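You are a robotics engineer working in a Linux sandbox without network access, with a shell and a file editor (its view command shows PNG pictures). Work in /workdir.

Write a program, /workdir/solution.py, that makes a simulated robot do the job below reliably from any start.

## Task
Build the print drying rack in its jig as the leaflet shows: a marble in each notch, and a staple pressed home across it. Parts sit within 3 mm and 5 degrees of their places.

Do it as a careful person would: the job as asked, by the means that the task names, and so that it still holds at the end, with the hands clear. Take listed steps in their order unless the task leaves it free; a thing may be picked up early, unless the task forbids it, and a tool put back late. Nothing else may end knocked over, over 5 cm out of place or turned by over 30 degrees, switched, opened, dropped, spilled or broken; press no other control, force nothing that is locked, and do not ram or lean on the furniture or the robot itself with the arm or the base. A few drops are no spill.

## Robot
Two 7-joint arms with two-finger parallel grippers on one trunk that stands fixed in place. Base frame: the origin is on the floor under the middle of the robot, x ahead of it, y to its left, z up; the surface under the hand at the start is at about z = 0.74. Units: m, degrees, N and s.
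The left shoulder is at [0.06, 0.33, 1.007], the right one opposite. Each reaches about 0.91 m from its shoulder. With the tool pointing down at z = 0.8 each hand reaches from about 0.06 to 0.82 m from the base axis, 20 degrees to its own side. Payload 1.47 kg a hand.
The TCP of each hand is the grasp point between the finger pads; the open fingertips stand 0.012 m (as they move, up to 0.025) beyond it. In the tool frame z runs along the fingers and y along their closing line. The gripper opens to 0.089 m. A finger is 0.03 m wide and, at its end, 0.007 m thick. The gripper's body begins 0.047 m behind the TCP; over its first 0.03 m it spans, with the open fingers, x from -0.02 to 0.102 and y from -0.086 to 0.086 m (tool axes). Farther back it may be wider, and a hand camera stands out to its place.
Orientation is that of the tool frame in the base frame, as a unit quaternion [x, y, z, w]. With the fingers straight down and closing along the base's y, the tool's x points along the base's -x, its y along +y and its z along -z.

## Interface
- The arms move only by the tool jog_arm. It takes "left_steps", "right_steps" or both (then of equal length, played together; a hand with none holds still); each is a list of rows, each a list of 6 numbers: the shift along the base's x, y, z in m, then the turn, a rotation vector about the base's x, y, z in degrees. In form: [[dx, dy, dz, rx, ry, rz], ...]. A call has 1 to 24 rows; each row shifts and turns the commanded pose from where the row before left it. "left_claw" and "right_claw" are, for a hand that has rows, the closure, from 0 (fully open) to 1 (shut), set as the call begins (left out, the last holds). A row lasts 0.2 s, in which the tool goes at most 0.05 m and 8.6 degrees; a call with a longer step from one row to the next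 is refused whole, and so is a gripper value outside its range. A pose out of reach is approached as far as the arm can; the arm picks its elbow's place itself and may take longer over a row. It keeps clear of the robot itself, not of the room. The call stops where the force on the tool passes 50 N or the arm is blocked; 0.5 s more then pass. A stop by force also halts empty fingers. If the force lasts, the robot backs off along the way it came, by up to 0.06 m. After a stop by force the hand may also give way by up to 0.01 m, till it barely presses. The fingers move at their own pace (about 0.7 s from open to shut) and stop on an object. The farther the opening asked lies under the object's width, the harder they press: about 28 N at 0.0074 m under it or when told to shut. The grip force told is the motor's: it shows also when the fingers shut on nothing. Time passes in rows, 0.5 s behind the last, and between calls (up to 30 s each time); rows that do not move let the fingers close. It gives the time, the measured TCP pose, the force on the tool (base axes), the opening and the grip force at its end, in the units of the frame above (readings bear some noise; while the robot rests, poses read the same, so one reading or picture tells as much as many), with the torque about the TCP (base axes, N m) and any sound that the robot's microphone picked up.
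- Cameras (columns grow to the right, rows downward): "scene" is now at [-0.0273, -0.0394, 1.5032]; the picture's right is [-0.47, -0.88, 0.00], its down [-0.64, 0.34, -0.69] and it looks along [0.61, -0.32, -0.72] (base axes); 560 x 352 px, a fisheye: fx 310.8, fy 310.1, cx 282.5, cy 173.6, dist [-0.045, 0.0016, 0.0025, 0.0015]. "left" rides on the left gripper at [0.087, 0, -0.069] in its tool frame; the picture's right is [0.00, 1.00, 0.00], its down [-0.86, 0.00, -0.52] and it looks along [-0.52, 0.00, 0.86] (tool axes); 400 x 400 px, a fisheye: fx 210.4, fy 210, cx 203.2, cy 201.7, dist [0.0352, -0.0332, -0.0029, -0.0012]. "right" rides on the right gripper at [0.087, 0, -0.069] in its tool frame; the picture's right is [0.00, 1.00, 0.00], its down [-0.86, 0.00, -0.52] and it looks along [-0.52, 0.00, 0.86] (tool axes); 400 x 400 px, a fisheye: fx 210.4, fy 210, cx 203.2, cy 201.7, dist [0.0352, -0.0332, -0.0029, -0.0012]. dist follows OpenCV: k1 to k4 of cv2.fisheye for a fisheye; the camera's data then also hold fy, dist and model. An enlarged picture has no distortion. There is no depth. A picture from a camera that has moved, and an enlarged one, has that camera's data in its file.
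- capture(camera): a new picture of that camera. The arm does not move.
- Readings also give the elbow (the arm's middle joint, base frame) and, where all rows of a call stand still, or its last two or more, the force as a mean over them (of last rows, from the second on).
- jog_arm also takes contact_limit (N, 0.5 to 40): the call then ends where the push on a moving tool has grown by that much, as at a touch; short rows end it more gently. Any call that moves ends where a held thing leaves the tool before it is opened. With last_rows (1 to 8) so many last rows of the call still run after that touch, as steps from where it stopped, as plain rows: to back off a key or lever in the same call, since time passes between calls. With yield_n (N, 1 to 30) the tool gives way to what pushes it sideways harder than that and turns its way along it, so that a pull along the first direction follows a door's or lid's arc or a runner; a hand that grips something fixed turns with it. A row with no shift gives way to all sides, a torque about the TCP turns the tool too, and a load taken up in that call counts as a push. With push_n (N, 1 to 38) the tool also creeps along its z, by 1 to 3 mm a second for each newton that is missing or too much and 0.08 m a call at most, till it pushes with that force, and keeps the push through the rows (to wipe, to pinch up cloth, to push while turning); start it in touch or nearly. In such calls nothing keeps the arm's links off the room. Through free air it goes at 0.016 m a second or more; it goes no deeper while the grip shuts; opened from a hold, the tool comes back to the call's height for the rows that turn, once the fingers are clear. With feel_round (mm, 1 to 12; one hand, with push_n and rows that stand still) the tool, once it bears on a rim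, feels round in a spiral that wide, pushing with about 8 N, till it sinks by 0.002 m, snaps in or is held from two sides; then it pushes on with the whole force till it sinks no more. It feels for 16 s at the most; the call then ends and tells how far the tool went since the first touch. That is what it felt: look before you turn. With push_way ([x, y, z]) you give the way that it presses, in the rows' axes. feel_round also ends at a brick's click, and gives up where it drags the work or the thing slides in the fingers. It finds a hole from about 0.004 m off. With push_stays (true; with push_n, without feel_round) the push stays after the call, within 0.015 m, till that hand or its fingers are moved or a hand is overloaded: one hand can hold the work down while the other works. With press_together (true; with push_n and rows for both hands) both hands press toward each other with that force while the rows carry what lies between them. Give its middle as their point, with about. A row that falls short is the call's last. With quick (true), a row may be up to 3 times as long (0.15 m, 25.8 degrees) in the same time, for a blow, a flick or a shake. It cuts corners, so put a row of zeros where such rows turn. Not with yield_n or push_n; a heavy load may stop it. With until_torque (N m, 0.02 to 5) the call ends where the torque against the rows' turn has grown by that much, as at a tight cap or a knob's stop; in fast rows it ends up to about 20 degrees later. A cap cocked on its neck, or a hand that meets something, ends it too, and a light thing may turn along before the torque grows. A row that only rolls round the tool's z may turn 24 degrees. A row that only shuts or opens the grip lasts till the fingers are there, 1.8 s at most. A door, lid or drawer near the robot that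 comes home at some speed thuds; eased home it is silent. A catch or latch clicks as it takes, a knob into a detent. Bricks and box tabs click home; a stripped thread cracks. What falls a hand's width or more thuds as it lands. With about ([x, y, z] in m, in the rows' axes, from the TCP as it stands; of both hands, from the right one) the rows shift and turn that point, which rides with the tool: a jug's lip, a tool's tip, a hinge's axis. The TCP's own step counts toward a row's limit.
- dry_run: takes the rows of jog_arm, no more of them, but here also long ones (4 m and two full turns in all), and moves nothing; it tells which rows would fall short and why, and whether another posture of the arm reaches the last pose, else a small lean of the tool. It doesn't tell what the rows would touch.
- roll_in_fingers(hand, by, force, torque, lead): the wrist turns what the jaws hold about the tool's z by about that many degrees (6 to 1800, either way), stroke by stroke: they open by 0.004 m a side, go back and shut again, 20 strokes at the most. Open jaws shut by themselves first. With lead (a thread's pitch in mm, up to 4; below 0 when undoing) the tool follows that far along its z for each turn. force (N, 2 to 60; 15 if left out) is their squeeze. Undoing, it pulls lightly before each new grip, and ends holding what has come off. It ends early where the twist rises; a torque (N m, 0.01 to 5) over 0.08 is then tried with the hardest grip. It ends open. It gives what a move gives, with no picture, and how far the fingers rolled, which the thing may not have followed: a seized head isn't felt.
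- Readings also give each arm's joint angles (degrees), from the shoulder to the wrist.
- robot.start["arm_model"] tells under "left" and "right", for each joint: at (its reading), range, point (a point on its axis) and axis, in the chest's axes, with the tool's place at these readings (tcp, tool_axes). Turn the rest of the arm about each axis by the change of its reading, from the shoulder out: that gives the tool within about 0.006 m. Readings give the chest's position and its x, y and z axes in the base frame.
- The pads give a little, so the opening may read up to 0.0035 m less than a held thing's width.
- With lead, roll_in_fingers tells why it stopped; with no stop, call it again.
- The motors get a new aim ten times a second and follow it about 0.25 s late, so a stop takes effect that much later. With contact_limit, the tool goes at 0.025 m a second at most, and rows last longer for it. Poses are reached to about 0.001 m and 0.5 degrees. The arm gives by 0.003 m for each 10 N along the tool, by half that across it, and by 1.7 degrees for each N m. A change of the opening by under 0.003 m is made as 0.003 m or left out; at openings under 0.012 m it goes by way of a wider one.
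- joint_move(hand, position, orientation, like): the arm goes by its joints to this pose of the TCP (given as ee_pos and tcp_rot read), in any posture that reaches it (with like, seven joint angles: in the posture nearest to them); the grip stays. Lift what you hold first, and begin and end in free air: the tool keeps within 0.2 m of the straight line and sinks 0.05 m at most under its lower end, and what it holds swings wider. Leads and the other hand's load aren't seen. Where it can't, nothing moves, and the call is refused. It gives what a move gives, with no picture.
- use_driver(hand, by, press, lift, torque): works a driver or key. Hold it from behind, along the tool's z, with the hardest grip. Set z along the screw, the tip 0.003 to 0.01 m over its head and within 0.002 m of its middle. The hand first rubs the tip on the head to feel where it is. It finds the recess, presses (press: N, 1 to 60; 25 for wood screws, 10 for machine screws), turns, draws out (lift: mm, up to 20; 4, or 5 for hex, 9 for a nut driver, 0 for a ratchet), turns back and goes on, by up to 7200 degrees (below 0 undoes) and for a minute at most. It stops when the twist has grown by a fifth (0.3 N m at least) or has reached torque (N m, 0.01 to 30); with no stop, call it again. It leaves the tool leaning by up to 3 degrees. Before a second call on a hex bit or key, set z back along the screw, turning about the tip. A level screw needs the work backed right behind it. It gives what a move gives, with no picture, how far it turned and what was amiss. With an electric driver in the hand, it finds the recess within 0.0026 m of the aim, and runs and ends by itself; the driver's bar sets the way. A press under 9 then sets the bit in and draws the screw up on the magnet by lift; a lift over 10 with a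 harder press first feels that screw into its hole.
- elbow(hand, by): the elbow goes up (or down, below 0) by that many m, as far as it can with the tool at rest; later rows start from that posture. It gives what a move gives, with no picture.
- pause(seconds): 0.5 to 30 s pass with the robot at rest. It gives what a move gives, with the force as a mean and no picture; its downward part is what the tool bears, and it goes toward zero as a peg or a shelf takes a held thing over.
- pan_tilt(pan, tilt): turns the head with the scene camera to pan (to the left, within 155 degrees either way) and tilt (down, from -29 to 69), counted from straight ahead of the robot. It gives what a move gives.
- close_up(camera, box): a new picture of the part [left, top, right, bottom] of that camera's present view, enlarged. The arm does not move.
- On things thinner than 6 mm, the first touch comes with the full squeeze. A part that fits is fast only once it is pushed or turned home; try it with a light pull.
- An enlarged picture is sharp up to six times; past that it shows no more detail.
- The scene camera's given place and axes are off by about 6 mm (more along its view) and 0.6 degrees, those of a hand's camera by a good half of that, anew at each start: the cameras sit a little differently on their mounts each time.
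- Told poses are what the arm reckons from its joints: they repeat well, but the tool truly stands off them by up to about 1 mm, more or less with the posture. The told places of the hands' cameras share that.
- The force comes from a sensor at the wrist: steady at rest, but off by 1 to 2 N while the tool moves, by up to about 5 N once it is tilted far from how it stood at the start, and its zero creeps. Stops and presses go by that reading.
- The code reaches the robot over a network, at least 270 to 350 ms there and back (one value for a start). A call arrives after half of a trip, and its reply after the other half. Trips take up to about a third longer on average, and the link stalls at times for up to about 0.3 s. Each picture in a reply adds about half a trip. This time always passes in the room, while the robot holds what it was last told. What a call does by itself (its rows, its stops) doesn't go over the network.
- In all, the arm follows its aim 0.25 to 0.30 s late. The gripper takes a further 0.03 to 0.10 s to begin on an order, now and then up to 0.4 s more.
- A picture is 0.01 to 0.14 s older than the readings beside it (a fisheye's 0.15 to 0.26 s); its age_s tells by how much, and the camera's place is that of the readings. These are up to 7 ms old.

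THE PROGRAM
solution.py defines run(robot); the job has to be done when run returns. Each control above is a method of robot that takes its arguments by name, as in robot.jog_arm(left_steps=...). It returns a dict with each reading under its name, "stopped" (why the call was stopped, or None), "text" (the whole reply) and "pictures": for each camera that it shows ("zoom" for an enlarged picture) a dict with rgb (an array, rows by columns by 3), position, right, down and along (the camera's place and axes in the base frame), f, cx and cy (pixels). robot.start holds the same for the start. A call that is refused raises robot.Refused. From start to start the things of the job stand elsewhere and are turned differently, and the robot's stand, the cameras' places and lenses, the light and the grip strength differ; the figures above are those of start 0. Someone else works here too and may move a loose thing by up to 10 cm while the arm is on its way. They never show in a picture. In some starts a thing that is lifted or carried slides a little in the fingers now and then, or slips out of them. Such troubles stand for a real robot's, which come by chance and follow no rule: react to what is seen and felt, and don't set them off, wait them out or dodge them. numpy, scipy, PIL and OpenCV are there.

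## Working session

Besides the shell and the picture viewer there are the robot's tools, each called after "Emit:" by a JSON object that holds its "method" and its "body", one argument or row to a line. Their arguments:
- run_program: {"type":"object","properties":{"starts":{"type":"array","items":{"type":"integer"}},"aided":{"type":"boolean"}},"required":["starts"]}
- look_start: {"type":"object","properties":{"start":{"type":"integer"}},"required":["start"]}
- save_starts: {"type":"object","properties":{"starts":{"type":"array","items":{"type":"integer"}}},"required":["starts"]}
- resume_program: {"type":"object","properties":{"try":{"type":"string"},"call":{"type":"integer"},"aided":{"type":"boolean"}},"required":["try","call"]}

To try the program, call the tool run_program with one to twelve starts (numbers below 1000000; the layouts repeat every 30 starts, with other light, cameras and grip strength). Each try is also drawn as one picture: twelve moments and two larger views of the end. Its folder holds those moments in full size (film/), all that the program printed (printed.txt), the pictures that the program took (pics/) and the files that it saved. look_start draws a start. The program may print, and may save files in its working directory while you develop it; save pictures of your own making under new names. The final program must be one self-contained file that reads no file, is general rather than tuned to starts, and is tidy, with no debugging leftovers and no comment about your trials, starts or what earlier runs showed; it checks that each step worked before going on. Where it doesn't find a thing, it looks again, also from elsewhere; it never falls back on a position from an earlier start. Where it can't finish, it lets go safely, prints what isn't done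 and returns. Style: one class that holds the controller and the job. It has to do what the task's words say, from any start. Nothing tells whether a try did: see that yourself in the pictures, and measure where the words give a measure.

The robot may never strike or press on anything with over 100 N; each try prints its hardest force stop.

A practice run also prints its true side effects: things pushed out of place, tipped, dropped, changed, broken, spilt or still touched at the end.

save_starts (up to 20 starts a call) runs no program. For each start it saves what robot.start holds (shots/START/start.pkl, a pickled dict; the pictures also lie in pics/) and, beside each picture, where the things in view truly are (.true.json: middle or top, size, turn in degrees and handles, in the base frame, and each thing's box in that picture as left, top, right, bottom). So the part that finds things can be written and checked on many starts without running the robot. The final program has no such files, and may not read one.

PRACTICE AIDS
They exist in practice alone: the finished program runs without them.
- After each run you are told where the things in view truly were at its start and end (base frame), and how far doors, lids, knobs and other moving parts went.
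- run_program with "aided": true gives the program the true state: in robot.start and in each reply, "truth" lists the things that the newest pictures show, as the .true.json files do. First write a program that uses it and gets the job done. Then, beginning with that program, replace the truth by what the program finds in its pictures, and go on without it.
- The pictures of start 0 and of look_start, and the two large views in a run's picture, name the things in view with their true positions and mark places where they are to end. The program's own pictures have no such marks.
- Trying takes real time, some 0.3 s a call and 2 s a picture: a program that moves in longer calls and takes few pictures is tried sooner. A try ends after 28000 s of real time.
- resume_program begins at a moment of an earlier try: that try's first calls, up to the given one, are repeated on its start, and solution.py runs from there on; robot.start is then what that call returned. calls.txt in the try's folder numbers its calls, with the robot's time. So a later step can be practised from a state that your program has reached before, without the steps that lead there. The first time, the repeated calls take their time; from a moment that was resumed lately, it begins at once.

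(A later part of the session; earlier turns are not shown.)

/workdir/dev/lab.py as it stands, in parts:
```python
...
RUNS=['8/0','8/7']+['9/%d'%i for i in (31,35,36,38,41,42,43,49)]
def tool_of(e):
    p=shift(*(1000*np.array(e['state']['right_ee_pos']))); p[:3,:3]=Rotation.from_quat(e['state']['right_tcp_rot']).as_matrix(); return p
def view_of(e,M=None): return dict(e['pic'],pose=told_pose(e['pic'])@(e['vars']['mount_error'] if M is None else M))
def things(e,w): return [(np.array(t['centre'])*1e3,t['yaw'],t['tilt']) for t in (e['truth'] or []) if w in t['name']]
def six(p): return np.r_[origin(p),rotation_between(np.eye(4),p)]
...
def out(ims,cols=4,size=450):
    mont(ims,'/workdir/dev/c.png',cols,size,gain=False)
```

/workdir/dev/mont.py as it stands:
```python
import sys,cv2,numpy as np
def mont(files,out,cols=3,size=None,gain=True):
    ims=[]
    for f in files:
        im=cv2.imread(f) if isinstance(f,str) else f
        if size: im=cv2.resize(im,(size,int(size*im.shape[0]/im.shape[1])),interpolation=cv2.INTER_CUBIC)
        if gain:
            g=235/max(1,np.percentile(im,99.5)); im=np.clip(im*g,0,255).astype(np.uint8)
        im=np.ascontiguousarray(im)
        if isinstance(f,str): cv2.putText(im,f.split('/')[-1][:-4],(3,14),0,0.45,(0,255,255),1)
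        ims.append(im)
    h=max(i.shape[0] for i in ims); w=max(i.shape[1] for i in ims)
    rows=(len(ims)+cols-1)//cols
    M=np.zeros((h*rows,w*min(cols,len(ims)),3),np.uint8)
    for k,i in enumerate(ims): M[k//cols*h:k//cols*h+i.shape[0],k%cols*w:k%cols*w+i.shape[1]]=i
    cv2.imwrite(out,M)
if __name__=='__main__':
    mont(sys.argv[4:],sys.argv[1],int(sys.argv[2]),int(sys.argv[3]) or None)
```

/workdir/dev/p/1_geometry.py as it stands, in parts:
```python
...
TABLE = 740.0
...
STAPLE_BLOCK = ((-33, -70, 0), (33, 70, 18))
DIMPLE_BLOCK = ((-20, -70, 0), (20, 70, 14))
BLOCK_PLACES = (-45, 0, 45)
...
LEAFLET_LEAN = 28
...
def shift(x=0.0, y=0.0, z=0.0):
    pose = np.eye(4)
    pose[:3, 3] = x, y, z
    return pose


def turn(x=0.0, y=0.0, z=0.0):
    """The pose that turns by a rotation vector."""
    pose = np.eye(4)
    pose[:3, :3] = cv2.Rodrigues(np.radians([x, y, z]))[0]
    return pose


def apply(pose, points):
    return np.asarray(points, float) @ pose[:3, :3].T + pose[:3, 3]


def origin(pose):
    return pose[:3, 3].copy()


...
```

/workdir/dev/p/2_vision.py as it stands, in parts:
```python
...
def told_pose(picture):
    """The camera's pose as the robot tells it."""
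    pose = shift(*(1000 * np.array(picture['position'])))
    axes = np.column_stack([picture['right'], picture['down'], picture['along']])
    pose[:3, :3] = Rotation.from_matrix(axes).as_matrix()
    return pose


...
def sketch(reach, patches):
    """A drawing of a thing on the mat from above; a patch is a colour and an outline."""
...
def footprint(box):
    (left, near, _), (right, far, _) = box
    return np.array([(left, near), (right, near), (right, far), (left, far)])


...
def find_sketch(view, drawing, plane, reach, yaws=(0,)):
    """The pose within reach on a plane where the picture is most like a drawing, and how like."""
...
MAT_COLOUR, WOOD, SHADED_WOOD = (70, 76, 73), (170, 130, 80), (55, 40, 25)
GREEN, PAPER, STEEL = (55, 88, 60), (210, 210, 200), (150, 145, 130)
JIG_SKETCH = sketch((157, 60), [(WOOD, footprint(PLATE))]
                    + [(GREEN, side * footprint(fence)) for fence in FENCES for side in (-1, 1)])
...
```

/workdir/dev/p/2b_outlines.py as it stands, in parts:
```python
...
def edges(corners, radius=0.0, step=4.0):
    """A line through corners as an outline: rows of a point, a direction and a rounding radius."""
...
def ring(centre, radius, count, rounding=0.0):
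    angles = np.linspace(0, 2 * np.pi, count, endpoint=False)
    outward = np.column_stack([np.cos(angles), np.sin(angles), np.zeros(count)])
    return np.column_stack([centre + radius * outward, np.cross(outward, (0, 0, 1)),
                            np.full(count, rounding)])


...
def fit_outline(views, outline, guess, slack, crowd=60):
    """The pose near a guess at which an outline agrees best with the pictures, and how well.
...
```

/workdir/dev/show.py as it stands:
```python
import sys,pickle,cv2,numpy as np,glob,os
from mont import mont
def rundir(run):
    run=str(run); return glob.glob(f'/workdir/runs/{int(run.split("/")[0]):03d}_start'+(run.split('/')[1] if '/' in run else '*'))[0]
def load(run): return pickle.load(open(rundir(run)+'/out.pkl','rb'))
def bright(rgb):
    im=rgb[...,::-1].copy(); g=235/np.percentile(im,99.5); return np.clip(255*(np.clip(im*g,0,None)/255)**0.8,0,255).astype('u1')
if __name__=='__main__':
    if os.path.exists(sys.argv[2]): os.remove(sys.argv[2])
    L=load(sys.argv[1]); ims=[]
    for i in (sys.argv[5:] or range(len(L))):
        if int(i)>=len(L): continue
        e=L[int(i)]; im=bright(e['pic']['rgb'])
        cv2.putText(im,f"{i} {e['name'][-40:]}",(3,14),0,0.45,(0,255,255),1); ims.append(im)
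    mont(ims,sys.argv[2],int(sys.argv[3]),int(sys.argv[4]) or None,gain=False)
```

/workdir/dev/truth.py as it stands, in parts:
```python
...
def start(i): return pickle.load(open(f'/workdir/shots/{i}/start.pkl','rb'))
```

```bash
cd /workdir && cat dev/e5.py dev/e6.py dev/lab.py; cat dev/sum.sh; ls dev dev/p
```

```text
class Aided(RackBuilder):
    def T(s,w): return s.robot.things(w)
    def rail_truth(s):
        r=s.T('notched')
        if not r: return None
        c,y,t=r[0]; return shift(*c)@turn(z=y)@shift(z=13)
    def survey(s):
        if s.width>5: s.set_fingers(0)
        s.travel(s.jig@shift(10,10,250)@pointing_down(285,10)); s.look()
        s.marbles=[m[0] for m in s.T('marble')]; r=s.rail_truth()
        if r is not None: s.rail=r
        l=s.T('rack leaflet')
        if l: c,y,_=l[0]; s.leaflet=shift(c[0],c[1],TABLE)@turn(z=y)@shift(y=-92)@turn(x=-LEAFLET_LEAN)
        print('SURVEY',[apply(inv(s.jig),m) for m in s.marbles],s.T('notched'))
    def inhand(s,w,tag):
        L=[(apply(inv(s.tool),c),y,t) for c,y,t in s.T(w)]
        if not L: print('INHAND',w,tag,None); return None
        x=min(L,key=lambda a:norm(a[0])); print('INHAND',w,tag,*x); return x[0]
    def pick_marble(s,m):
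        s.marbles=[x for x in s.marbles if x is not m]
        sol=[o for o in s.obstacles() if distance(m-(0,0,11),[o])>0]
        ch=[]
        for h,l,x in product(range(0,360,15),(0,-12,12,-22,22,35),(0,-4,4,-8,8)):
            pose=moved_to(s.jig@pointing_down(h,l),m)@shift(-x,0,5-fingertip(20))
            if apply(pose,hand_points(20))[:,2].min()>m[2]-9: ch.append((abs(l)/6+abs(x)/2+abs((h+180)%360-180)/180,pose))
        g=s.best_pose(ch,(20,27),sol); require(g is not None,'no grasp')
        print('GRASP',(inv(s.jig)@g)[:3,0].round(2).tolist(),apply(inv(g),m))
        s.set_fingers(27); s.travel(g@shift(z=-HOVER)); s.look_at(m,25)
        require(any(norm(c-m)<2 for c,_,_ in s.T('marble')),'MOVED marble')
        ok=s.slide(g,25,touch=5)
        if not ok: s.slide(g@shift(z=-HOVER)); require(0,'BUMP')
        s.look_at(m,20); s.set_fingers(10); s.look_at(m,20); s.inhand('marble','grip')
        s.slide(g@shift(z=-HOVER)); require(s.holds(20),'LOST marble')
    def drop_marble(s,place,h):
        p=apply(s.tool,(0,0,20)); s.look_at(p,20); x=s.inhand('marble','lifted')
        g=moved_to(s.jig@pointing_down(h),place)@shift(*-x)
        s.travel(shift(z=25)@g); s.look_at(apply(s.tool,x),35); s.inhand('marble','over'); require(s.holds(20),'LOST marble')
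        s.slide(shift(z=5)@g,25,touch=4); s.look_at(apply(s.tool,x),32); x=s.inhand('marble','low'); require(s.holds(20),'LOST marble')
        g=moved_to(s.jig@pointing_down(h),place)@shift(-x[0],0,-x[2])
        s.slide(g,10,touch=3); s.set_fingers(27); s.rise(25)
    def rail_step(s):
        s.survey()
        for m in s.marbles:
            if (np.abs(apply(inv(s.jig),m)[:2])<(135,50)).all():
                free=[apply(s.dimple_block,(0,y,24.5)) for y in BLOCK_PLACES]; free=[p for p in free if all(norm(p-x)>30 for x in s.marbles)]
                s.pick_marble(m); s.drop_marble(free[0],300); return False
        rail=s.rail; s.rail=None
        ch=[(abs(x)/15+(h>0)*.5,rail@shift(x,0,-15+fingertip(56))@pointing_down(h)) for x in (0,15,-30,35,-45,50) for h in (0,180)]
        g=s.best_pose(ch,(56,68),s.obstacles()); s.rail=rail; require(g is not None,'no rail grasp')
        s.set_fingers(68); s.travel(g@shift(z=-HOVER)); s.look(); s.look_at(apply(rail,[(-110,0,0),(110,0,0)]),20)
        require(norm(origin(s.rail_truth())-origin(rail))<2,'MOVED rail')
        if not s.slide(g,25,touch=5): s.slide(g@shift(z=-HOVER)); require(0,'BUMP')
        s.set_fingers(0); s.look(); s.inhand('notched','grip'); held=inv(g)@rail; s.rail=None; s.load=apply(held,box_points(RAIL,20))
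        try:
            s.rise(55,30); s.look(); s.inhand('notched','lift'); require(s.holds(56),'LOST rail')
            seat=s.jig@shift(z=35); s.travel(shift(z=35)@seat@inv(held)); s.look(); s.look_at(apply(s.tool,[(20,0,8),(110,0,8)]),20); x=s.inhand('notched','over'); require(s.holds(56),'LOST rail')
            held[0,3]=x[0]
            s.slide(shift(z=16)@seat@inv(held),25,touch=5); s.look(); s.inhand('notched','low')
            s.slide(shift(z=-3)@seat@inv(held),10,touch=10); s.look(); s.inhand('notched','in')
        finally: s.load=np.empty((0,3))
        s.set_fingers(68); s.rise(60); s.look(); s.look_at(apply(seat,[(-110,0,0),(110,0,0)]),20); s.rail=s.rail_truth(); print(s.T('notched'))
        require(norm(origin(s.rail)-origin(seat))<2,'not seated'); return True
    def marble_step(s,n):
        s.survey(); place=apply(s.rail,MARBLE_PLACE+(n,0,0))
        free=[m for m in s.marbles if distance(m,[(s.rail,RAIL,0)])>0]; require(free,'no marble')
        s.pick_marble(free[0]); s.drop_marble(place+(0,0,18),0)
        s.travel(moved_to(s.jig@pointing_down(0),place+(0,0,70))@shift(-80)); s.look_at(place,32)
        print('MARBLE ERR',min((apply(inv(s.rail),c)-MARBLE_PLACE-(n,0,0) for c,_,_ in s.T('marble')),key=norm,default=None)); return True
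    def staple_step(s,n,y):
        bar=s.staple_block@shift(0,y,STAPLE_TOP-1.5); z=fingertip(51)-7.5
        g=bar@pointing_down(270)@shift(z=-z)
        if s.posture(g) is None: g=g@turn(z=180)
        ends=lambda:apply(s.tool,[(0,-27,z),(0,27,z+20)])
        s.set_fingers(62); s.travel(g@shift(z=-40)); s.look_at(apply(bar,[(-33,0,0),(33,0,0)]),12)
        require(s.slide(g,25,touch=5),'BUMP'); s.look_at(ends(),8); s.set_fingers(35); s.look_at(ends(),8); s.inhand('staple','grip')
        s.rise(20,20); s.rise(45); s.look_at(ends(),8); s.inhand('staple','lift'); require(s.holds(51),'LOST staple')
        home=s.rail@shift(n,HOLE_LINE,19.5)
        g=s.best_pose([(c,home@pointing_down(h)@shift(z=-z)) for c,h in ((0,270),(1,90))],(51,),s.fixtures())
        s.travel(shift(z=20)@g); s.look_at(ends(),12); s.inhand('staple','over'); require(s.holds(51),'LOST staple')
        s.slide(shift(z=3)@g,25,touch=3); s.look_at(ends(),8); s.inhand('staple','low')
        ok=s.slide(shift(z=-10)@g,8,touch=8); s.look_at(ends(),8); s.inhand('staple','in')
        if not ok:
            print('STUCK'); r=s.send('jog_arm',right_steps=[[0]*6]*3,push_n=8,feel_round=3); print(r['text'][-300:]); s.look_at(ends(),8); s.inhand('staple','felt')
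        s.set_fingers(60); s.rise(16); s.look_at(ends(),12); s.set_fingers(0); f0=s.force
        top=moved_to(g,apply(s.rail,(n,HOLE_LINE,3+fingertip(0)))); k=s.snaps
        s.slide(shift(z=-2)@top,8,touch=3); gone=np.zeros(3)
        while s.snaps==k and (s.force-f0)[2]<42 and gone[2]>-45:
            step=np.r_[0.3*(s.force-f0)[:2],-2]; gone+=step; s.jog([np.r_[step,0,0,0],np.zeros(6)])
        s.jog([np.r_[-gone/6,0,0,0]]*6+[(0,0,3,0,0,0)]*8)
        place=apply(s.rail,MARBLE_PLACE+(n,0,0)); s.travel(moved_to(g,place+(0,0,70))@shift(-80)); s.look_at(place,32)
        print('STAPLE',s.snaps-k,gone,[(apply(inv(s.rail),c),y,t) for c,y,t in s.T('staple')],[apply(inv(s.rail),c)-MARBLE_PLACE for c,_,_ in s.T('marble')]); return True
    def persist(s,f,*a,n=5):
        for i in range(n):
            try:
                if f(*a): return
            except RuntimeError as e:
                print('SETBACK',e); s.look(); print([(t,s.T(t)) for t in ('marble','notched','staple')])
                s.set_fingers(s.width+10); s.slide(raised_to(s.tool,TRAVEL_HEIGHT))
        require(n==1,'gave up')
    def build(s):
        d=(np.array([.38,.27,1.06])-s.reading['left_ee_pos'])/10
        s.send('jog_arm',left_steps=[[*map(float,d),0,0,0]]*10)
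        j,_=find_sketch(s.view_of(s.lens),JIG_SKETCH,shift(550,-250,755)@turn(z=-90),(250,250))
        s.jig=shift(*(np.round((j[:2,3]-(35,-5))/50)*50+(35,-5)),TABLE)@turn(z=-90)
        s.staple_block=s.jig@shift(-200,-40); s.dimple_block=s.jig@shift(190,-40)
        s.survey()
        for u,v,z,h in ((-110,-20,110,0),(-20,-20,110,0),(20,-20,110,180),(110,-20,110,180)):
            s.travel(s.jig@shift(u,v,z)@pointing_down(h)); s.look_at(apply(s.jig,SCREWS),15)
        s.persist(s.rail_step,n=8)
        for n in NOTCHES: s.persist(s.marble_step,n)
        for n,y in zip(NOTCHES,BLOCK_PLACES): s.persist(s.staple_step,n,y,n=1)
        s.survey()

def build(s):
    d=(np.array([.38,.27,1.06])-s.reading['left_ee_pos'])/10
    s.send('jog_arm',left_steps=[[*map(float,d),0,0,0]]*10)
    j,_=find_sketch(s.view_of(s.lens),JIG_SKETCH,shift(550,-250,755)@turn(z=-90),(250,250))
    s.jig=shift(*(np.round((j[:2,3]-(35,-5))/50)*50+(35,-5)),TABLE)@turn(z=-90)
    s.staple_block=s.jig@shift(-200,-40); s.dimple_block=s.jig@shift(190,-40)
    P=next(p for p in (s.jig@shift(10,y,z)@pointing_down(285,l) for y,z,l in ((10,250,10),(-20,230,3),(-50,210,-5))) if s.posture(p) is not None)
    s.travel(P)
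    for w in (80,40,0):
        s.set_fingers(w); s.look_at(apply(s.tool,[(5,-w/2-12,15),(5,w/2+12,15)]),8)
    s.look()
    l=s.T('rack leaflet')
    if l: c,y,_=l[0]; s.leaflet=shift(c[0],c[1],TABLE)@turn(z=y)@shift(y=-92)@turn(x=-LEAFLET_LEAN)
    for h in (0,180):
        s.travel(s.jig@shift(0,-10,100)@pointing_down(h)); s.look(); s.look_at(apply(s.jig,SCREWS),15)
        for sc in SCREWS: s.look_at(apply(s.jig,sc),12)
        for w in ((40,80) if h==0 else (60,30)):
            s.set_fingers(w); s.look_at(apply(s.tool,[(5,-w/2-12,15),(5,w/2+12,15)]),8)
Aided.build=build
import glob,time,pickle,sys,os
for f in sorted(glob.glob('/workdir/dev/p/*.py')): 
    if not os.path.basename(f).startswith(('1','2')): continue
    exec(compile(open(f).read(),f,'exec'))
from show import load,bright,rundir
from mont import mont
np.set_printoptions(precision=2,suppress=True,linewidth=200)
RUNS=['8/0','8/7']+['9/%d'%i for i in (31,35,36,38,41,42,43,49)]
def tool_of(e):
    p=shift(*(1000*np.array(e['state']['right_ee_pos']))); p[:3,:3]=Rotation.from_quat(e['state']['right_tcp_rot']).as_matrix(); return p
def view_of(e,M=None): return dict(e['pic'],pose=told_pose(e['pic'])@(e['vars']['mount_error'] if M is None else M))
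def things(e,w): return [(np.array(t['centre'])*1e3,t['yaw'],t['tilt']) for t in (e['truth'] or []) if w in t['name']]
def six(p): return np.r_[origin(p),rotation_between(np.eye(4),p)]
def draw(v,items,label='',k=2):
    im=cv2.resize(bright(v['rgb']),None,fx=k,fy=k,interpolation=cv2.INTER_CUBIC)
    for o,p in items:
        for q in outline_pixels(v,o,p[None])[0][0]:
            if np.abs(q).max()<2000: cv2.circle(im,tuple((((q+.5)*k-.5)*16).round().astype(int).tolist()),20,(0,0,255),-1,cv2.LINE_AA,4)
    cv2.putText(im,label,(3,14*k),0,.45*k,(0,255,255),k); return im
def out(ims,cols=4,size=450):
    mont(ims,'/workdir/dev/c.png',cols,size,gain=False)
for r in /workdir/runs/$1_*; do echo == $(basename $r); grep -E "${2:-STOP|SETBACK|heard|REFUSED|MARBLE|STUCK|Error}" $r/log.txt | grep -v -e "changed by as much" -e "heard: snap" | sed -e 's/  */ /g' -e 's/; the commanded.*//' -e 's/stopped in row//' -e 's/(right hand)://' | cut -c1-${3:-170}; done
dev:
CAL.pkl
J.pkl
arm.py
b.png
ba.py
ba2.py
base.py
base2.py
c.png
e1.py
e2.py
e3.py
e4.py
e5.py
e6.py
jigs.py
kin.py
lab.py
m0.png
m12.png
m18.png
m24.png
m4.npy
m6.png
mont.py
p
pr.sh
rec.py
show.py
slips.py
sum.sh
t1.py
t10.py
t11.py
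t12.py
t2.py
t3.py
t4.py
t5.py
t6.py
t7.py
t8.py
t9.py
truth.py

dev/p:
1_geometry.py
2_vision.py
2b_outlines.py
3_control.py
```

```bash
cd /workdir && cat dev/t11.py dev/t12.py dev/show.py; ls runs | tail -30
```

```text
from lab import *
CAL=pickle.load(open('CAL.pkl','rb'))
LO=edges(apply(turn(x=-LEAFLET_LEAN),[(-210,0,150),(-210,0,0),(210,0,0),(210,0,150)]),step=6)
X=[]
for r in RUNS+['17/32','17/54']:
    L=load(r); first=True; log=[]
    for i,e in enumerate(L):
        if not('dist' in e['pic'] and tool_of(e)[2,3]>950): continue
        v=view_of(e,CAL[r]); J=e['vars']['jig']
        if first:
            first=False
            d,sd=find_sketch(v,DIMPLE_SKETCH,J@shift(200,0,14),(70,130)); s,ss=find_sketch(v,STAPLE_SKETCH,J@shift(-220,0,14),(50,130))
            d2,md=fit_outline([v],np.vstack([rim(footprint(DIMPLE_BLOCK),0)]+[ring((0,y,0),6,16) for y in BLOCK_PLACES]),d,(10,10,6,0,0,2))
            s2,ms=fit_outline([v],np.vstack([rim(footprint(STAPLE_BLOCK),0,4)]+[STAPLE_OUTLINE[STAPLE_OUTLINE[:,2]==0]+(0,y,11.5,0,0,0,0) for y in BLOCK_PLACES]),s,(20,12,0,0,0,2))
            l,sl=find_sketch(v,LEAFLET_SKETCH,J@shift(0,150),(130,120),range(-24,25,4)); l2,ml=fit_outline([v],LO,l,(25,15,0,0,0,5))
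            c,y,_=things(e,'rack leaflet')[0]; T=shift(c[0],c[1],TABLE)@turn(z=y)@shift(y=-92)
            print(r,'D',six(inv(J)@d2)[:3].round(1),round(sd,2),round(md,1),'S',six(inv(J)@s)[:2].round(),six(inv(J)@s2)[:2].round(1),round(ss,2),round(ms,1),'L',six(inv(T)@l)[[0,1,5]].round(),six(inv(T)@l2)[[0,1,5]].round(),round(sl,2),round(ml,1))
        P=J@shift(0,-20,20); sp=blue_spots(v,P,(300,260)); ms=[seen_on(v,c,P) for c,_,_ in things(e,'marble')]
        log.append(''.join('M' if min(norm(s-m) for m in ms)<8 else 'l' if apply(inv(l2),seen_on(v,s,J))[1]>0 else 'b' if apply(inv(J),s)[0]<-280 else '?' for s in sp))
    print('    ',*log)
from lab import *
CAL=pickle.load(open('CAL.pkl','rb')); ims=[]
for r,i in (('9/36',0),('9/49',0),('17/54',3),('17/32',3)):
    e=load(r)[i]; v=view_of(e,CAL[r]); J=e['vars']['jig']
    im=bright(np.clip(flatten(v,J@shift(z=14),(340,280),1.2),0,255).astype('u1'))
    px=lambda p:tuple(np.round(np.array(p[:2])/1.2+(283,233)).astype(int).tolist())
    cv2.rectangle(im,px((-233,-110)),px((-167,30)),(0,0,255),1)
    c,y,_=things(e,'rack leaflet')[0]; T=inv(J)@shift(c[0],c[1],TABLE)@turn(z=y)@shift(y=-92)
    cv2.line(im,px(apply(T,(-210,0,0))),px(apply(T,(210,0,0))),(0,0,255),1)
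    ims.append(im[::-1].copy())
e=load('9/35')[47]; v=view_of(e,CAL['9/35']); B=e['vars']['staple_block']
ims.append(cv2.resize(draw(v,[(rim(footprint(STAPLE_BLOCK),z,3),B) for z in (0,14,18)]),(467,467)))
out(ims,3,0)
import sys,pickle,cv2,numpy as np,glob,os
from mont import mont
def rundir(run):
    run=str(run); return glob.glob(f'/workdir/runs/{int(run.split("/")[0]):03d}_start'+(run.split('/')[1] if '/' in run else '*'))[0]
def load(run): return pickle.load(open(rundir(run)+'/out.pkl','rb'))
def bright(rgb):
    im=rgb[...,::-1].copy(); g=235/np.percentile(im,99.5); return np.clip(255*(np.clip(im*g,0,None)/255)**0.8,0,255).astype('u1')
if __name__=='__main__':
    if os.path.exists(sys.argv[2]): os.remove(sys.argv[2])
    L=load(sys.argv[1]); ims=[]
    for i in (sys.argv[5:] or range(len(L))):
        if int(i)>=len(L): continue
        e=L[int(i)]; im=bright(e['pic']['rgb'])
        cv2.putText(im,f"{i} {e['name'][-40:]}",(3,14),0,0.45,(0,255,255),1); ims.append(im)
    mont(ims,sys.argv[2],int(sys.argv[3]),int(sys.argv[4]) or None,gain=False)
003_start0
004_start3
005_start3
006_start3
007_start3
008_start0
008_start7
009_start31
009_start32
009_start35
009_start36
009_start38
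009_start41
009_start42
009_start43
009_start49
009_start54
010_start31
011_start31
012_start31
013_start31
014_start31
015_start31
016_start31
017_start32
017_start38
017_start41
017_start43
017_start54
017_start7
```

View /workdir/start0/pics/000_scene.png

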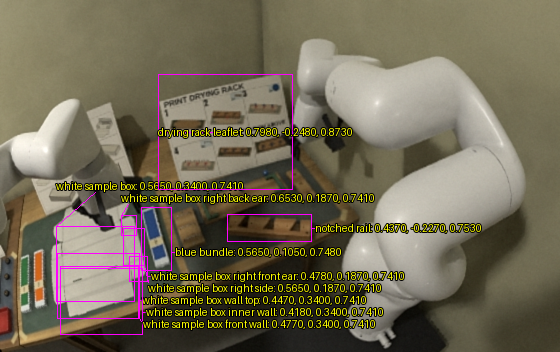

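```bash
cd /workdir/dev && cat > t13.py <<'E'
from lab import *
CAL=pickle.load(open('CAL.pkl','rb')); ims=[]
for r in RUNS+['17/32','17/54']:
    L=load(r); e=next(e for e in L if 'dist' in e['pic'] and tool_of(e)[2,3]>940)
    ims.append(bright(e['pic']['rgb']))
out(ims[2:],5,380)
import json
for i in range(30):
    import glob
    T={}
    for f in glob.glob(f'../shots/{i}/pics/*.true.json'):
        d=json.load(open(f)); d=d if isinstance(d,list) else d['things']
        for t in d: T[t['name']]=t
    J=pickle.load(open('J.pkl','rb'))[i]
    if i==0: print(J, T.keys())
    Jp=shift(J[0],J[1],TABLE)@turn(z=-90) if np.ndim(J)==1 else J
    f=lambda w:[(apply(inv(Jp),np.array(t['centre'])*1e3).round().astype(int).tolist(),round(t['yaw']+90)) for n,t in T.items() if w in n]
    print(i,origin(Jp)[:2].round(),'L',f('rack leaflet'),'R',f('notched'),'M',[m[0] for m in f('marble')])
E
python t13.py
```

```text
[ 585. -205.] dict_keys(['notched rail', 'blue marble', 'wire staple', 'white sample box right front ear', 'blue bundle', 'white sample box right side', 'white sample box wall top', 'white sample box inner wall', 'white sample box front wall', 'white sample box right back ear', 'white sample box', 'drying rack leaflet'])
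0 [ 585. -205.] L [([43, 213, 133], -6)] R [([22, -148, 13], 148)] M [[7, 24, 19]]
1 [ 585. -255.] L [] R [([3, -143, 13], -24)] M [[241, 44, 10]]
2 [ 685. -205.] L [] R [([-15, -179, 13], -4)] M [[267, -78, 10]]
3 [ 585. -205.] L [] R [([28, -145, 13], 3)] M [[68, 86, 10]]
4 [ 585. -255.] L [] R [([6, -114, 13], -5)] M [[-15, -13, 19]]
5 [ 535. -205.] L [([-14, 235, 133], 0)] R [([8, -93, 13], 180)] M [[23, 7, 19]]
6 [ 535. -205.] L [] R [([145, -156, 13], -19)] M [[138, 77, 10]]
7 [ 635. -305.] L [] R [([3, -161, 13], 177)] M [[131, -64, 10]]
8 [ 635. -255.] L [] R [([15, -119, 13], -1)] M [[43, -190, 10]]
9 [ 585. -205.] L [] R [([24, -110, 13], -7)] M [[198, -28, 24]]
10 [ 435. -205.] L [([10, 232, 133], 7)] R [([-3, -117, 13], 13)] M [[219, 73, 10]]
11 [ 535. -205.] L [] R [([34, -145, 13], 20)] M [[9, 75, 10]]
12 [ 435. -205.] L [([35, 255, 133], 9)] R [([-24, -123, 13], -10)] M [[178, 91, 10]]
13 [ 535. -205.] L [([23, 233, 133], -4)] R [([28, -169, 13], 1)] M [[78, -18, 19]]
14 [ 635. -205.] L [] R [([8, -91, 13], -3)] M [[249, -64, 10]]
15 [ 635. -205.] L [] R [([10, -146, 13], 183)] M [[150, 78, 10]]
16 [ 535. -205.] L [([-25, 231, 133], 11)] R [([-19, -104, 13], -12)] M [[157, -18, 10]]
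17 [ 585. -255.] L [] R [([46, -176, 13], 175)] M [[34, -19, 19]]
18 [ 535. -205.] L [([-72, 248, 133], -11)] R [([-22, -97, 13], 10)] M [[119, -74, 10]]
19 [ 585. -255.] L [] R [([77, -154, 13], -4)] M [[53, -17, 19]]
20 [ 635. -255.] L [] R [([-1, -88, 13], 0)] M [[267, 62, 10]]
21 [ 535. -205.] L [([-5, 242, 133], -18)] R [([43, -135, 13], 178)] M [[98, -68, 10]]
22 [ 585. -255.] L [] R [([-133, -177, 13], 2)] M [[204, -27, 24]]
23 [ 585. -255.] L [([38, 233, 133], 8)] R [([-17, -96, 13], -5)] M [[-50, -201, 10]]
24 [ 685. -205.] L [([4, 157, 133], -1)] R [([-103, -171, 13], -6)] M [[-81, -81, 10]]
25 [ 535. -305.] L [] R [([14, -150, 13], 180)] M [[91, 75, 10]]
26 [ 585. -205.] L [] R [([37, -156, 13], 0)] M [[47, -62, 10]]
27 [ 585. -255.] L [] R [([-10, -127, 13], 6)] M [[130, -91, 10]]
28 [ 585. -205.] L [] R [([-19, -97, 13], -5)] M [[226, -130, 10]]
29 [ 635. -205.] L [] R [([15, -128, 13], 153)] M [[38, 63, 10]]
```

View /workdir/dev/c.png

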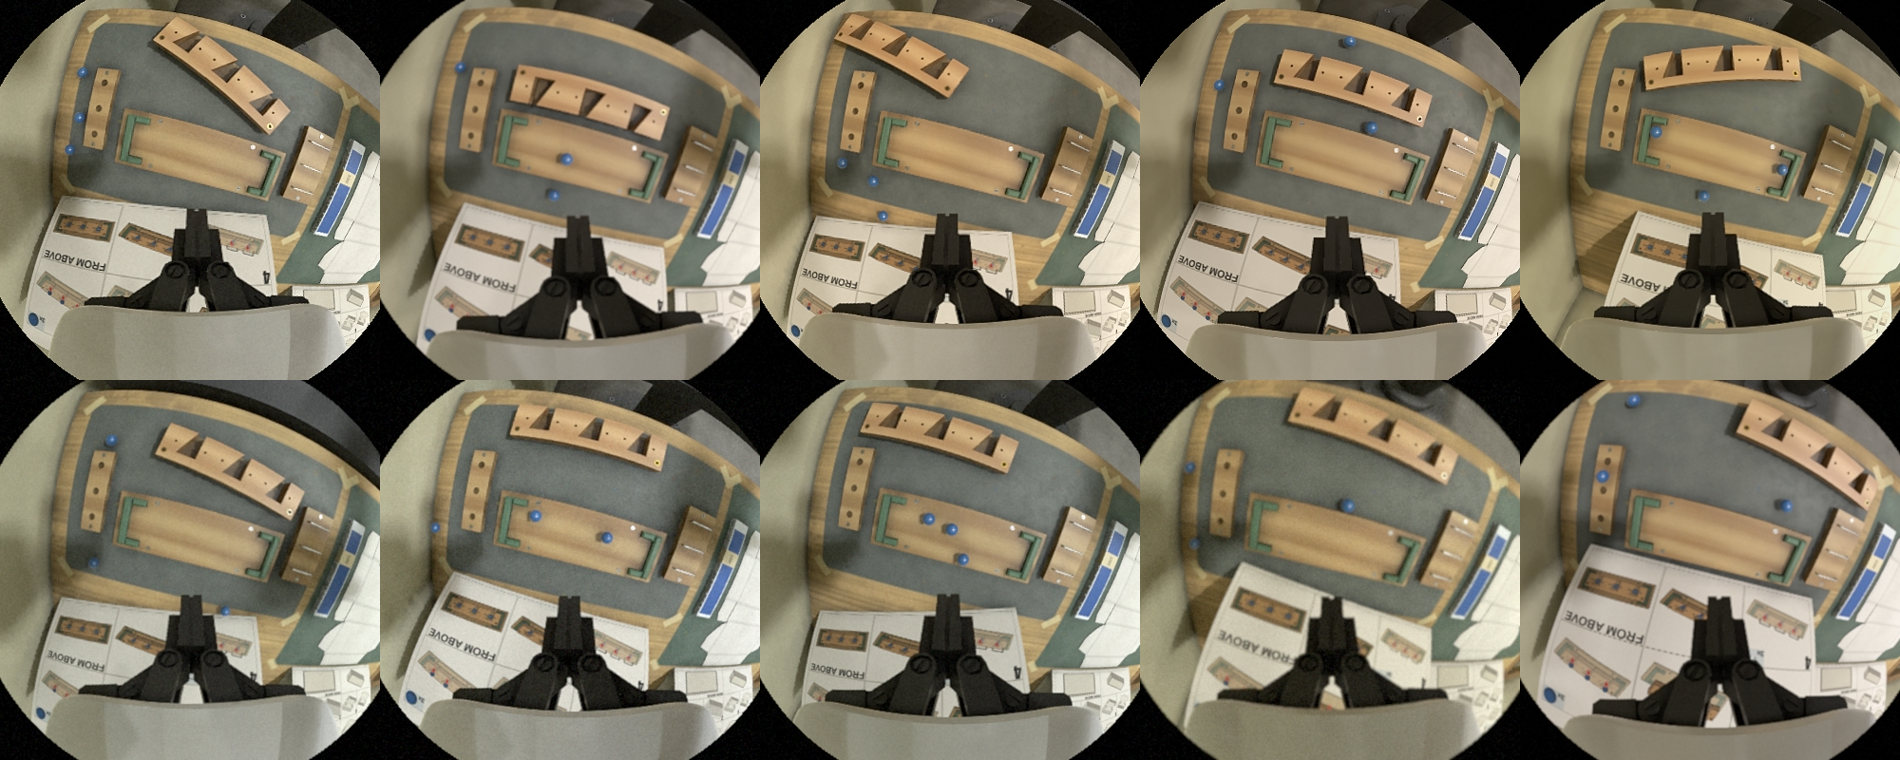

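```bash
cd /workdir/dev && cat > t14.py <<'E'
from lab import *
CAL=pickle.load(open('CAL.pkl','rb'))
LO=edges(apply(turn(x=-LEAFLET_LEAN),[(-210,0,150),(-210,0,0),(210,0,0),(210,0,150)]),step=6)
LS=sketch((230,30),[(SHADED_WOOD,footprint(((-240,-40,0),(240,40,0)))),(PAPER,footprint(((-210,0,0),(210,40,0))))])
DO=np.vstack([rim(footprint(DIMPLE_BLOCK),14,4)]+[ring((0,y,14),6,16) for y in BLOCK_PLACES])
SO=np.vstack([rim(footprint(STAPLE_BLOCK),18,4)]+[edges([(-24,y,25.5),(24,y,25.5)],r) for y in BLOCK_PLACES for r in(-1.5,1.5)])
for r in RUNS+['17/32','17/54']:
    L=load(r); e=next(e for e in L if 'dist' in e['pic'] and tool_of(e)[2,3]>940)
    v=view_of(e,CAL[r]); J=e['vars']['jig']; t=time.time()
    d2,md=fit_outline([v],DO,J@shift(200,-30),(35,35,0,0,0,3),120)
    s2,ms=fit_outline([v],SO,J@shift(-200,-30),(35,35,0,0,0,3),120)
    _,m0=fit_outline([v],DO,J@shift(100,-30),(35,35,0,0,0,3),120)
    l,sl=find_sketch(v,LS,J@shift(0,150),(130,120),range(-28,29,4)); l2,ml=fit_outline([v],LO,l,(60,15,0,0,0,5),120)
    c,y,_=things(e,'rack leaflet')[0]; T=shift(c[0],c[1],TABLE)@turn(z=y)@shift(y=-92)
    mv=max(norm(things(x,'rack leaflet')[0][0]-c) for x in L if things(x,'rack leaflet'))
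    print(r,'D',six(inv(J)@d2)[[0,1,5]].round(1),round(md,2),round(m0,2),'S',six(inv(J)@s2)[[0,1,5]].round(1),round(ms,2),'L',six(inv(T)@l)[[0,1,5]].round(),six(inv(T)@l2)[[0,1,5]].round(),round(sl,2),round(ml,2),'moved',round(mv),round(time.time()-t,1))
JJ=pickle.load(open('J.pkl','rb')); o=[]
for i in range(30):
    s=pickle.load(open(f'../shots/{i}/start.pkl','rb')); x=[]
    for c in ('right','scene'):
        p=s['pictures'][c]; j,sc=find_sketch(dict(p,pose=told_pose(p)),JIG_SKETCH,shift(550,-250,755)@turn(z=-90),(300,300)); x.append('%.2f/%d'%(sc,norm(j[:2,3]-JJ[i])))
    o.append(f'{i}:'+' '.join(x))
print(' | '.join(o))
E
python t14.py; ./sum.sh 009 "SETBACK" 60 | tr '\n' ' '
```

```text
8/0 D [190.1 -40.3  -0. ] 1.83 0.32 S [-197.9  -41.    -0.1] 1.36 L [ 85. 101.   2.] [ 60. 104.   0.] 0.39 0.93 moved 0 0.9
8/7 D [188.8 -40.2   0.2] 1.78 0.32 S [-198.7  -41.3    0.1] 1.3 L [-57.  -1.   2.] [-0. -4. -0.] 0.55 1.84 moved 0 0.9
9/31 D [189.4 -40.5  -0. ] 1.83 0.33 S [-199.8  -40.9   -0.2] 1.39 L [15. -2.  2.] [-2. -3. -1.] 0.42 1.64 moved 0 0.8
9/35 D [190.2 -39.1   0.1] 1.72 0.45 S [-198.7  -40.3    0.3] 1.19 L [12. -1.  0.] [ 2. -2.  0.] 0.35 1.36 moved 0 0.8
9/36 D [188.8 -39.7  -0.1] 1.85 0.33 S [-200.1  -40.5    0.2] 1.33 L [11. -2.  1.] [-2. -1. -0.] 0.37 1.47 moved 0 0.8
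9/38 D [189.2 -39.7   0.2] 1.9 0.45 S [-200.1  -41.2    0.1] 1.37 L [ 1. -0.  0.] [-2. -2.  0.] 0.39 1.45 moved 0 0.8
9/41 D [190.2 -40.2   0.2] 1.89 0.35 S [-198.2  -41.3    0.1] 1.35 L [7. 0. 2.] [ 1. -3.  0.] 0.25 1.46 moved 0 0.7
9/42 D [189.7 -39.8   0.1] 1.71 0.29 S [-199.4  -40.9    0.1] 1.13 L [19. -3.  3.] [-0. -2.  0.] 0.34 1.34 moved 0 0.8
9/43 D [188.9 -40.2   0. ] 1.7 0.38 S [-199.7  -41.     0. ] 1.22 L [ 7. -2.  0.] [-1. -3.  0.] 0.38 1.48 moved 0 0.8
9/49 D [189.5 -39.3   0.1] 1.79 0.31 S [-199.7  -40.5    0.1] 1.28 L [22. -3.  2.] [-1. -2. -0.] 0.31 1.37 moved 0 0.8
17/32 D [189.1 -39.2   0.2] 1.51 0.21 S [-199.3  -41.5   -0. ] 1.01 L [ 6. -4.  1.] [ 1. -4.  1.] 0.4 1.47 moved 0 0.8
17/54 D [189.4 -40.1   0. ] 1.68 0.3 S [-198.9  -40.5   -0. ] 1.2 L [-17.  -1.   1.] [ 2. -3.  0.] 0.61 1.68 moved 0 0.8
0:0.61/1 0.59/15 | 1:0.67/11 0.75/9 | 2:0.73/8 0.57/15 | 3:0.79/5 0.77/3 | 4:0.65/11 0.60/9 | 5:0.54/4 0.53/12 | 6:0.67/9 0.29/213 | 7:0.67/7 0.69/17 | 8:0.43/11 0.69/5 | 9:0.77/9 0.74/1 | 10:0.74/10 0.72/5 | 11:0.65/7 0.62/12 | 12:0.79/1 0.76/11 | 13:0.70/11 0.65/15 | 14:0.57/9 0.63/11 | 15:0.67/7 0.71/12 | 16:0.66/7 0.63/1 | 17:0.72/12 0.65/17 | 18:0.59/7 0.66/8 | 19:0.57/5 0.57/11 | 20:0.55/7 0.56/1 | 21:0.72/5 0.69/13 | 22:0.72/7 0.22/257 | 23:0.59/5 0.57/24 | 24:0.59/11 0.72/11 | 25:0.77/7 0.75/1 | 26:0.71/13 0.69/15 | 27:0.75/9 0.73/1 | 28:0.62/5 0.60/25 | 29:0.67/7 0.70/19bash: ./sum.sh: Permission denied
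```

```bash
cd /workdir/dev && cat > t15.py <<'E'
from lab import *
import lab
CAL=pickle.load(open('CAL.pkl','rb'))
LO=edges(apply(turn(x=-LEAFLET_LEAN),[(-210,0,150),(-210,0,0),(210,0,0),(210,0,150)]),step=6)
lab.looks=lambda im: im[...,2].astype(np.float32)
LS=sketch((230,16),[(PAPER,footprint(((-210,0,0),(210,40,0))))])
for r in RUNS+['17/32','17/54']:
    L=load(r); e=next(e for e in L if 'dist' in e['pic'] and tool_of(e)[2,3]>940)
    v=view_of(e,CAL[r]); J=e['vars']['jig']; t=time.time()
    l,sl=find_sketch(v,LS,J@shift(0,150),(130,120),range(-30,31,3)); l2,ml=fit_outline([v],LO,l,(60,15,0,0,0,5),120)
    c,y,_=things(e,'rack leaflet')[0]; T=shift(c[0],c[1],TABLE)@turn(z=y)@shift(y=-92)
    print(r,'L',six(inv(T)@l)[[0,1,5]].round(),six(inv(T)@l2)[[0,1,5]].round(),round(sl,2),round(ml,2),round(time.time()-t,1))
import json
JJ=pickle.load(open('J.pkl','rb'))
for i in range(30):
    T=[]
    for f in glob.glob(f'../shots/{i}/pics/*.true.json'):
        d=json.load(open(f)); d=d if isinstance(d,list) else d['things']
        T+=[tuple(t['centre']) for t in d if 'marble' in t['name']]
    Jp=shift(*JJ[i],TABLE)@turn(z=-90)
    M=[apply(inv(Jp),np.array(c)*1e3).round().astype(int).tolist() for c in set(T)]
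    print(i,len(M),[m for m in M if m[0]>245 or (m[2]==19 and abs(m[0])>90) or m[1]>105],end='; ')
E
python t15.py; bash sum.sh 009 "SETBACK" 60 | tr '\n' ' '
```

```text
8/0 L [-12.  -3.   0.] [ 1. -3.  0.] 0.7 1.62 0.2
8/7 L [-91.  -4.  -1.] [-32.  -4.  -0.] 0.83 1.09 0.2
9/31 L [-31.  -2.  -1.] [-2. -3. -1.] 0.73 1.64 0.2
9/35 L [-8. -1.  0.] [ 2. -2.  0.] 0.61 1.36 0.2
9/36 L [-1. -2.  1.] [-2. -2. -0.] 0.67 1.47 0.2
9/38 L [-6. -2.  2.] [-2. -2.  0.] 0.64 1.45 0.2
9/41 L [-15.  -3.  -1.] [ 1. -3.  0.] 0.55 1.46 0.2
9/42 L [-5. -2.  0.] [-0. -2.  0.] 0.61 1.34 0.2
9/43 L [-7. -4.  1.] [-1. -3.  0.] 0.68 1.48 0.2
9/49 L [-2. -2.  0.] [-1. -2. -0.] 0.64 1.37 0.2
17/32 L [-13.  -3.   0.] [ 1. -4.  1.] 0.77 1.47 0.2
17/54 L [-13.  -1.   1.] [ 2. -3.  0.] 0.91 1.68 0.2
0 3 [[-97, 19, 19]]; 1 3 []; 2 3 [[267, -78, 10], [248, 59, 10]]; 3 3 []; 4 3 []; 5 3 []; 6 3 [[111, 142, 10]]; 7 3 []; 8 3 []; 9 3 []; 10 3 []; 11 3 [[109, -15, 19], [-106, -8, 19]]; 12 3 [[-87, 125, 10]]; 13 3 [[274, 40, 10]]; 14 3 [[257, 29, 10], [110, 111, 10], [249, -64, 10]]; 15 3 []; 16 3 []; 17 3 []; 18 3 []; 19 3 []; 20 3 [[267, 62, 10]]; 21 3 []; 22 3 []; 23 3 [[250, -56, 10]]; 24 3 []; 25 3 []; 26 3 []; 27 3 []; 28 3 []; 29 3 []; == 009_start31 SETBACK LOST rail == 009_start32 == 009_start35 == 009_start36 SETBACK the arm was stopped on its way == 009_start38 SETBACK the arm has no clear way == 009_start41 SETBACK no grasp SETBACK no grasp SETBACK no grasp SETBACK no grasp SETBACK no grasp SETBACK no grasp SETBACK no grasp SETBACK no grasp == 009_start42 == 009_start43 SETBACK no grasp SETBACK no grasp SETBACK no grasp SETBACK no grasp SETBACK no grasp == 009_start49 == 009_start54 
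```

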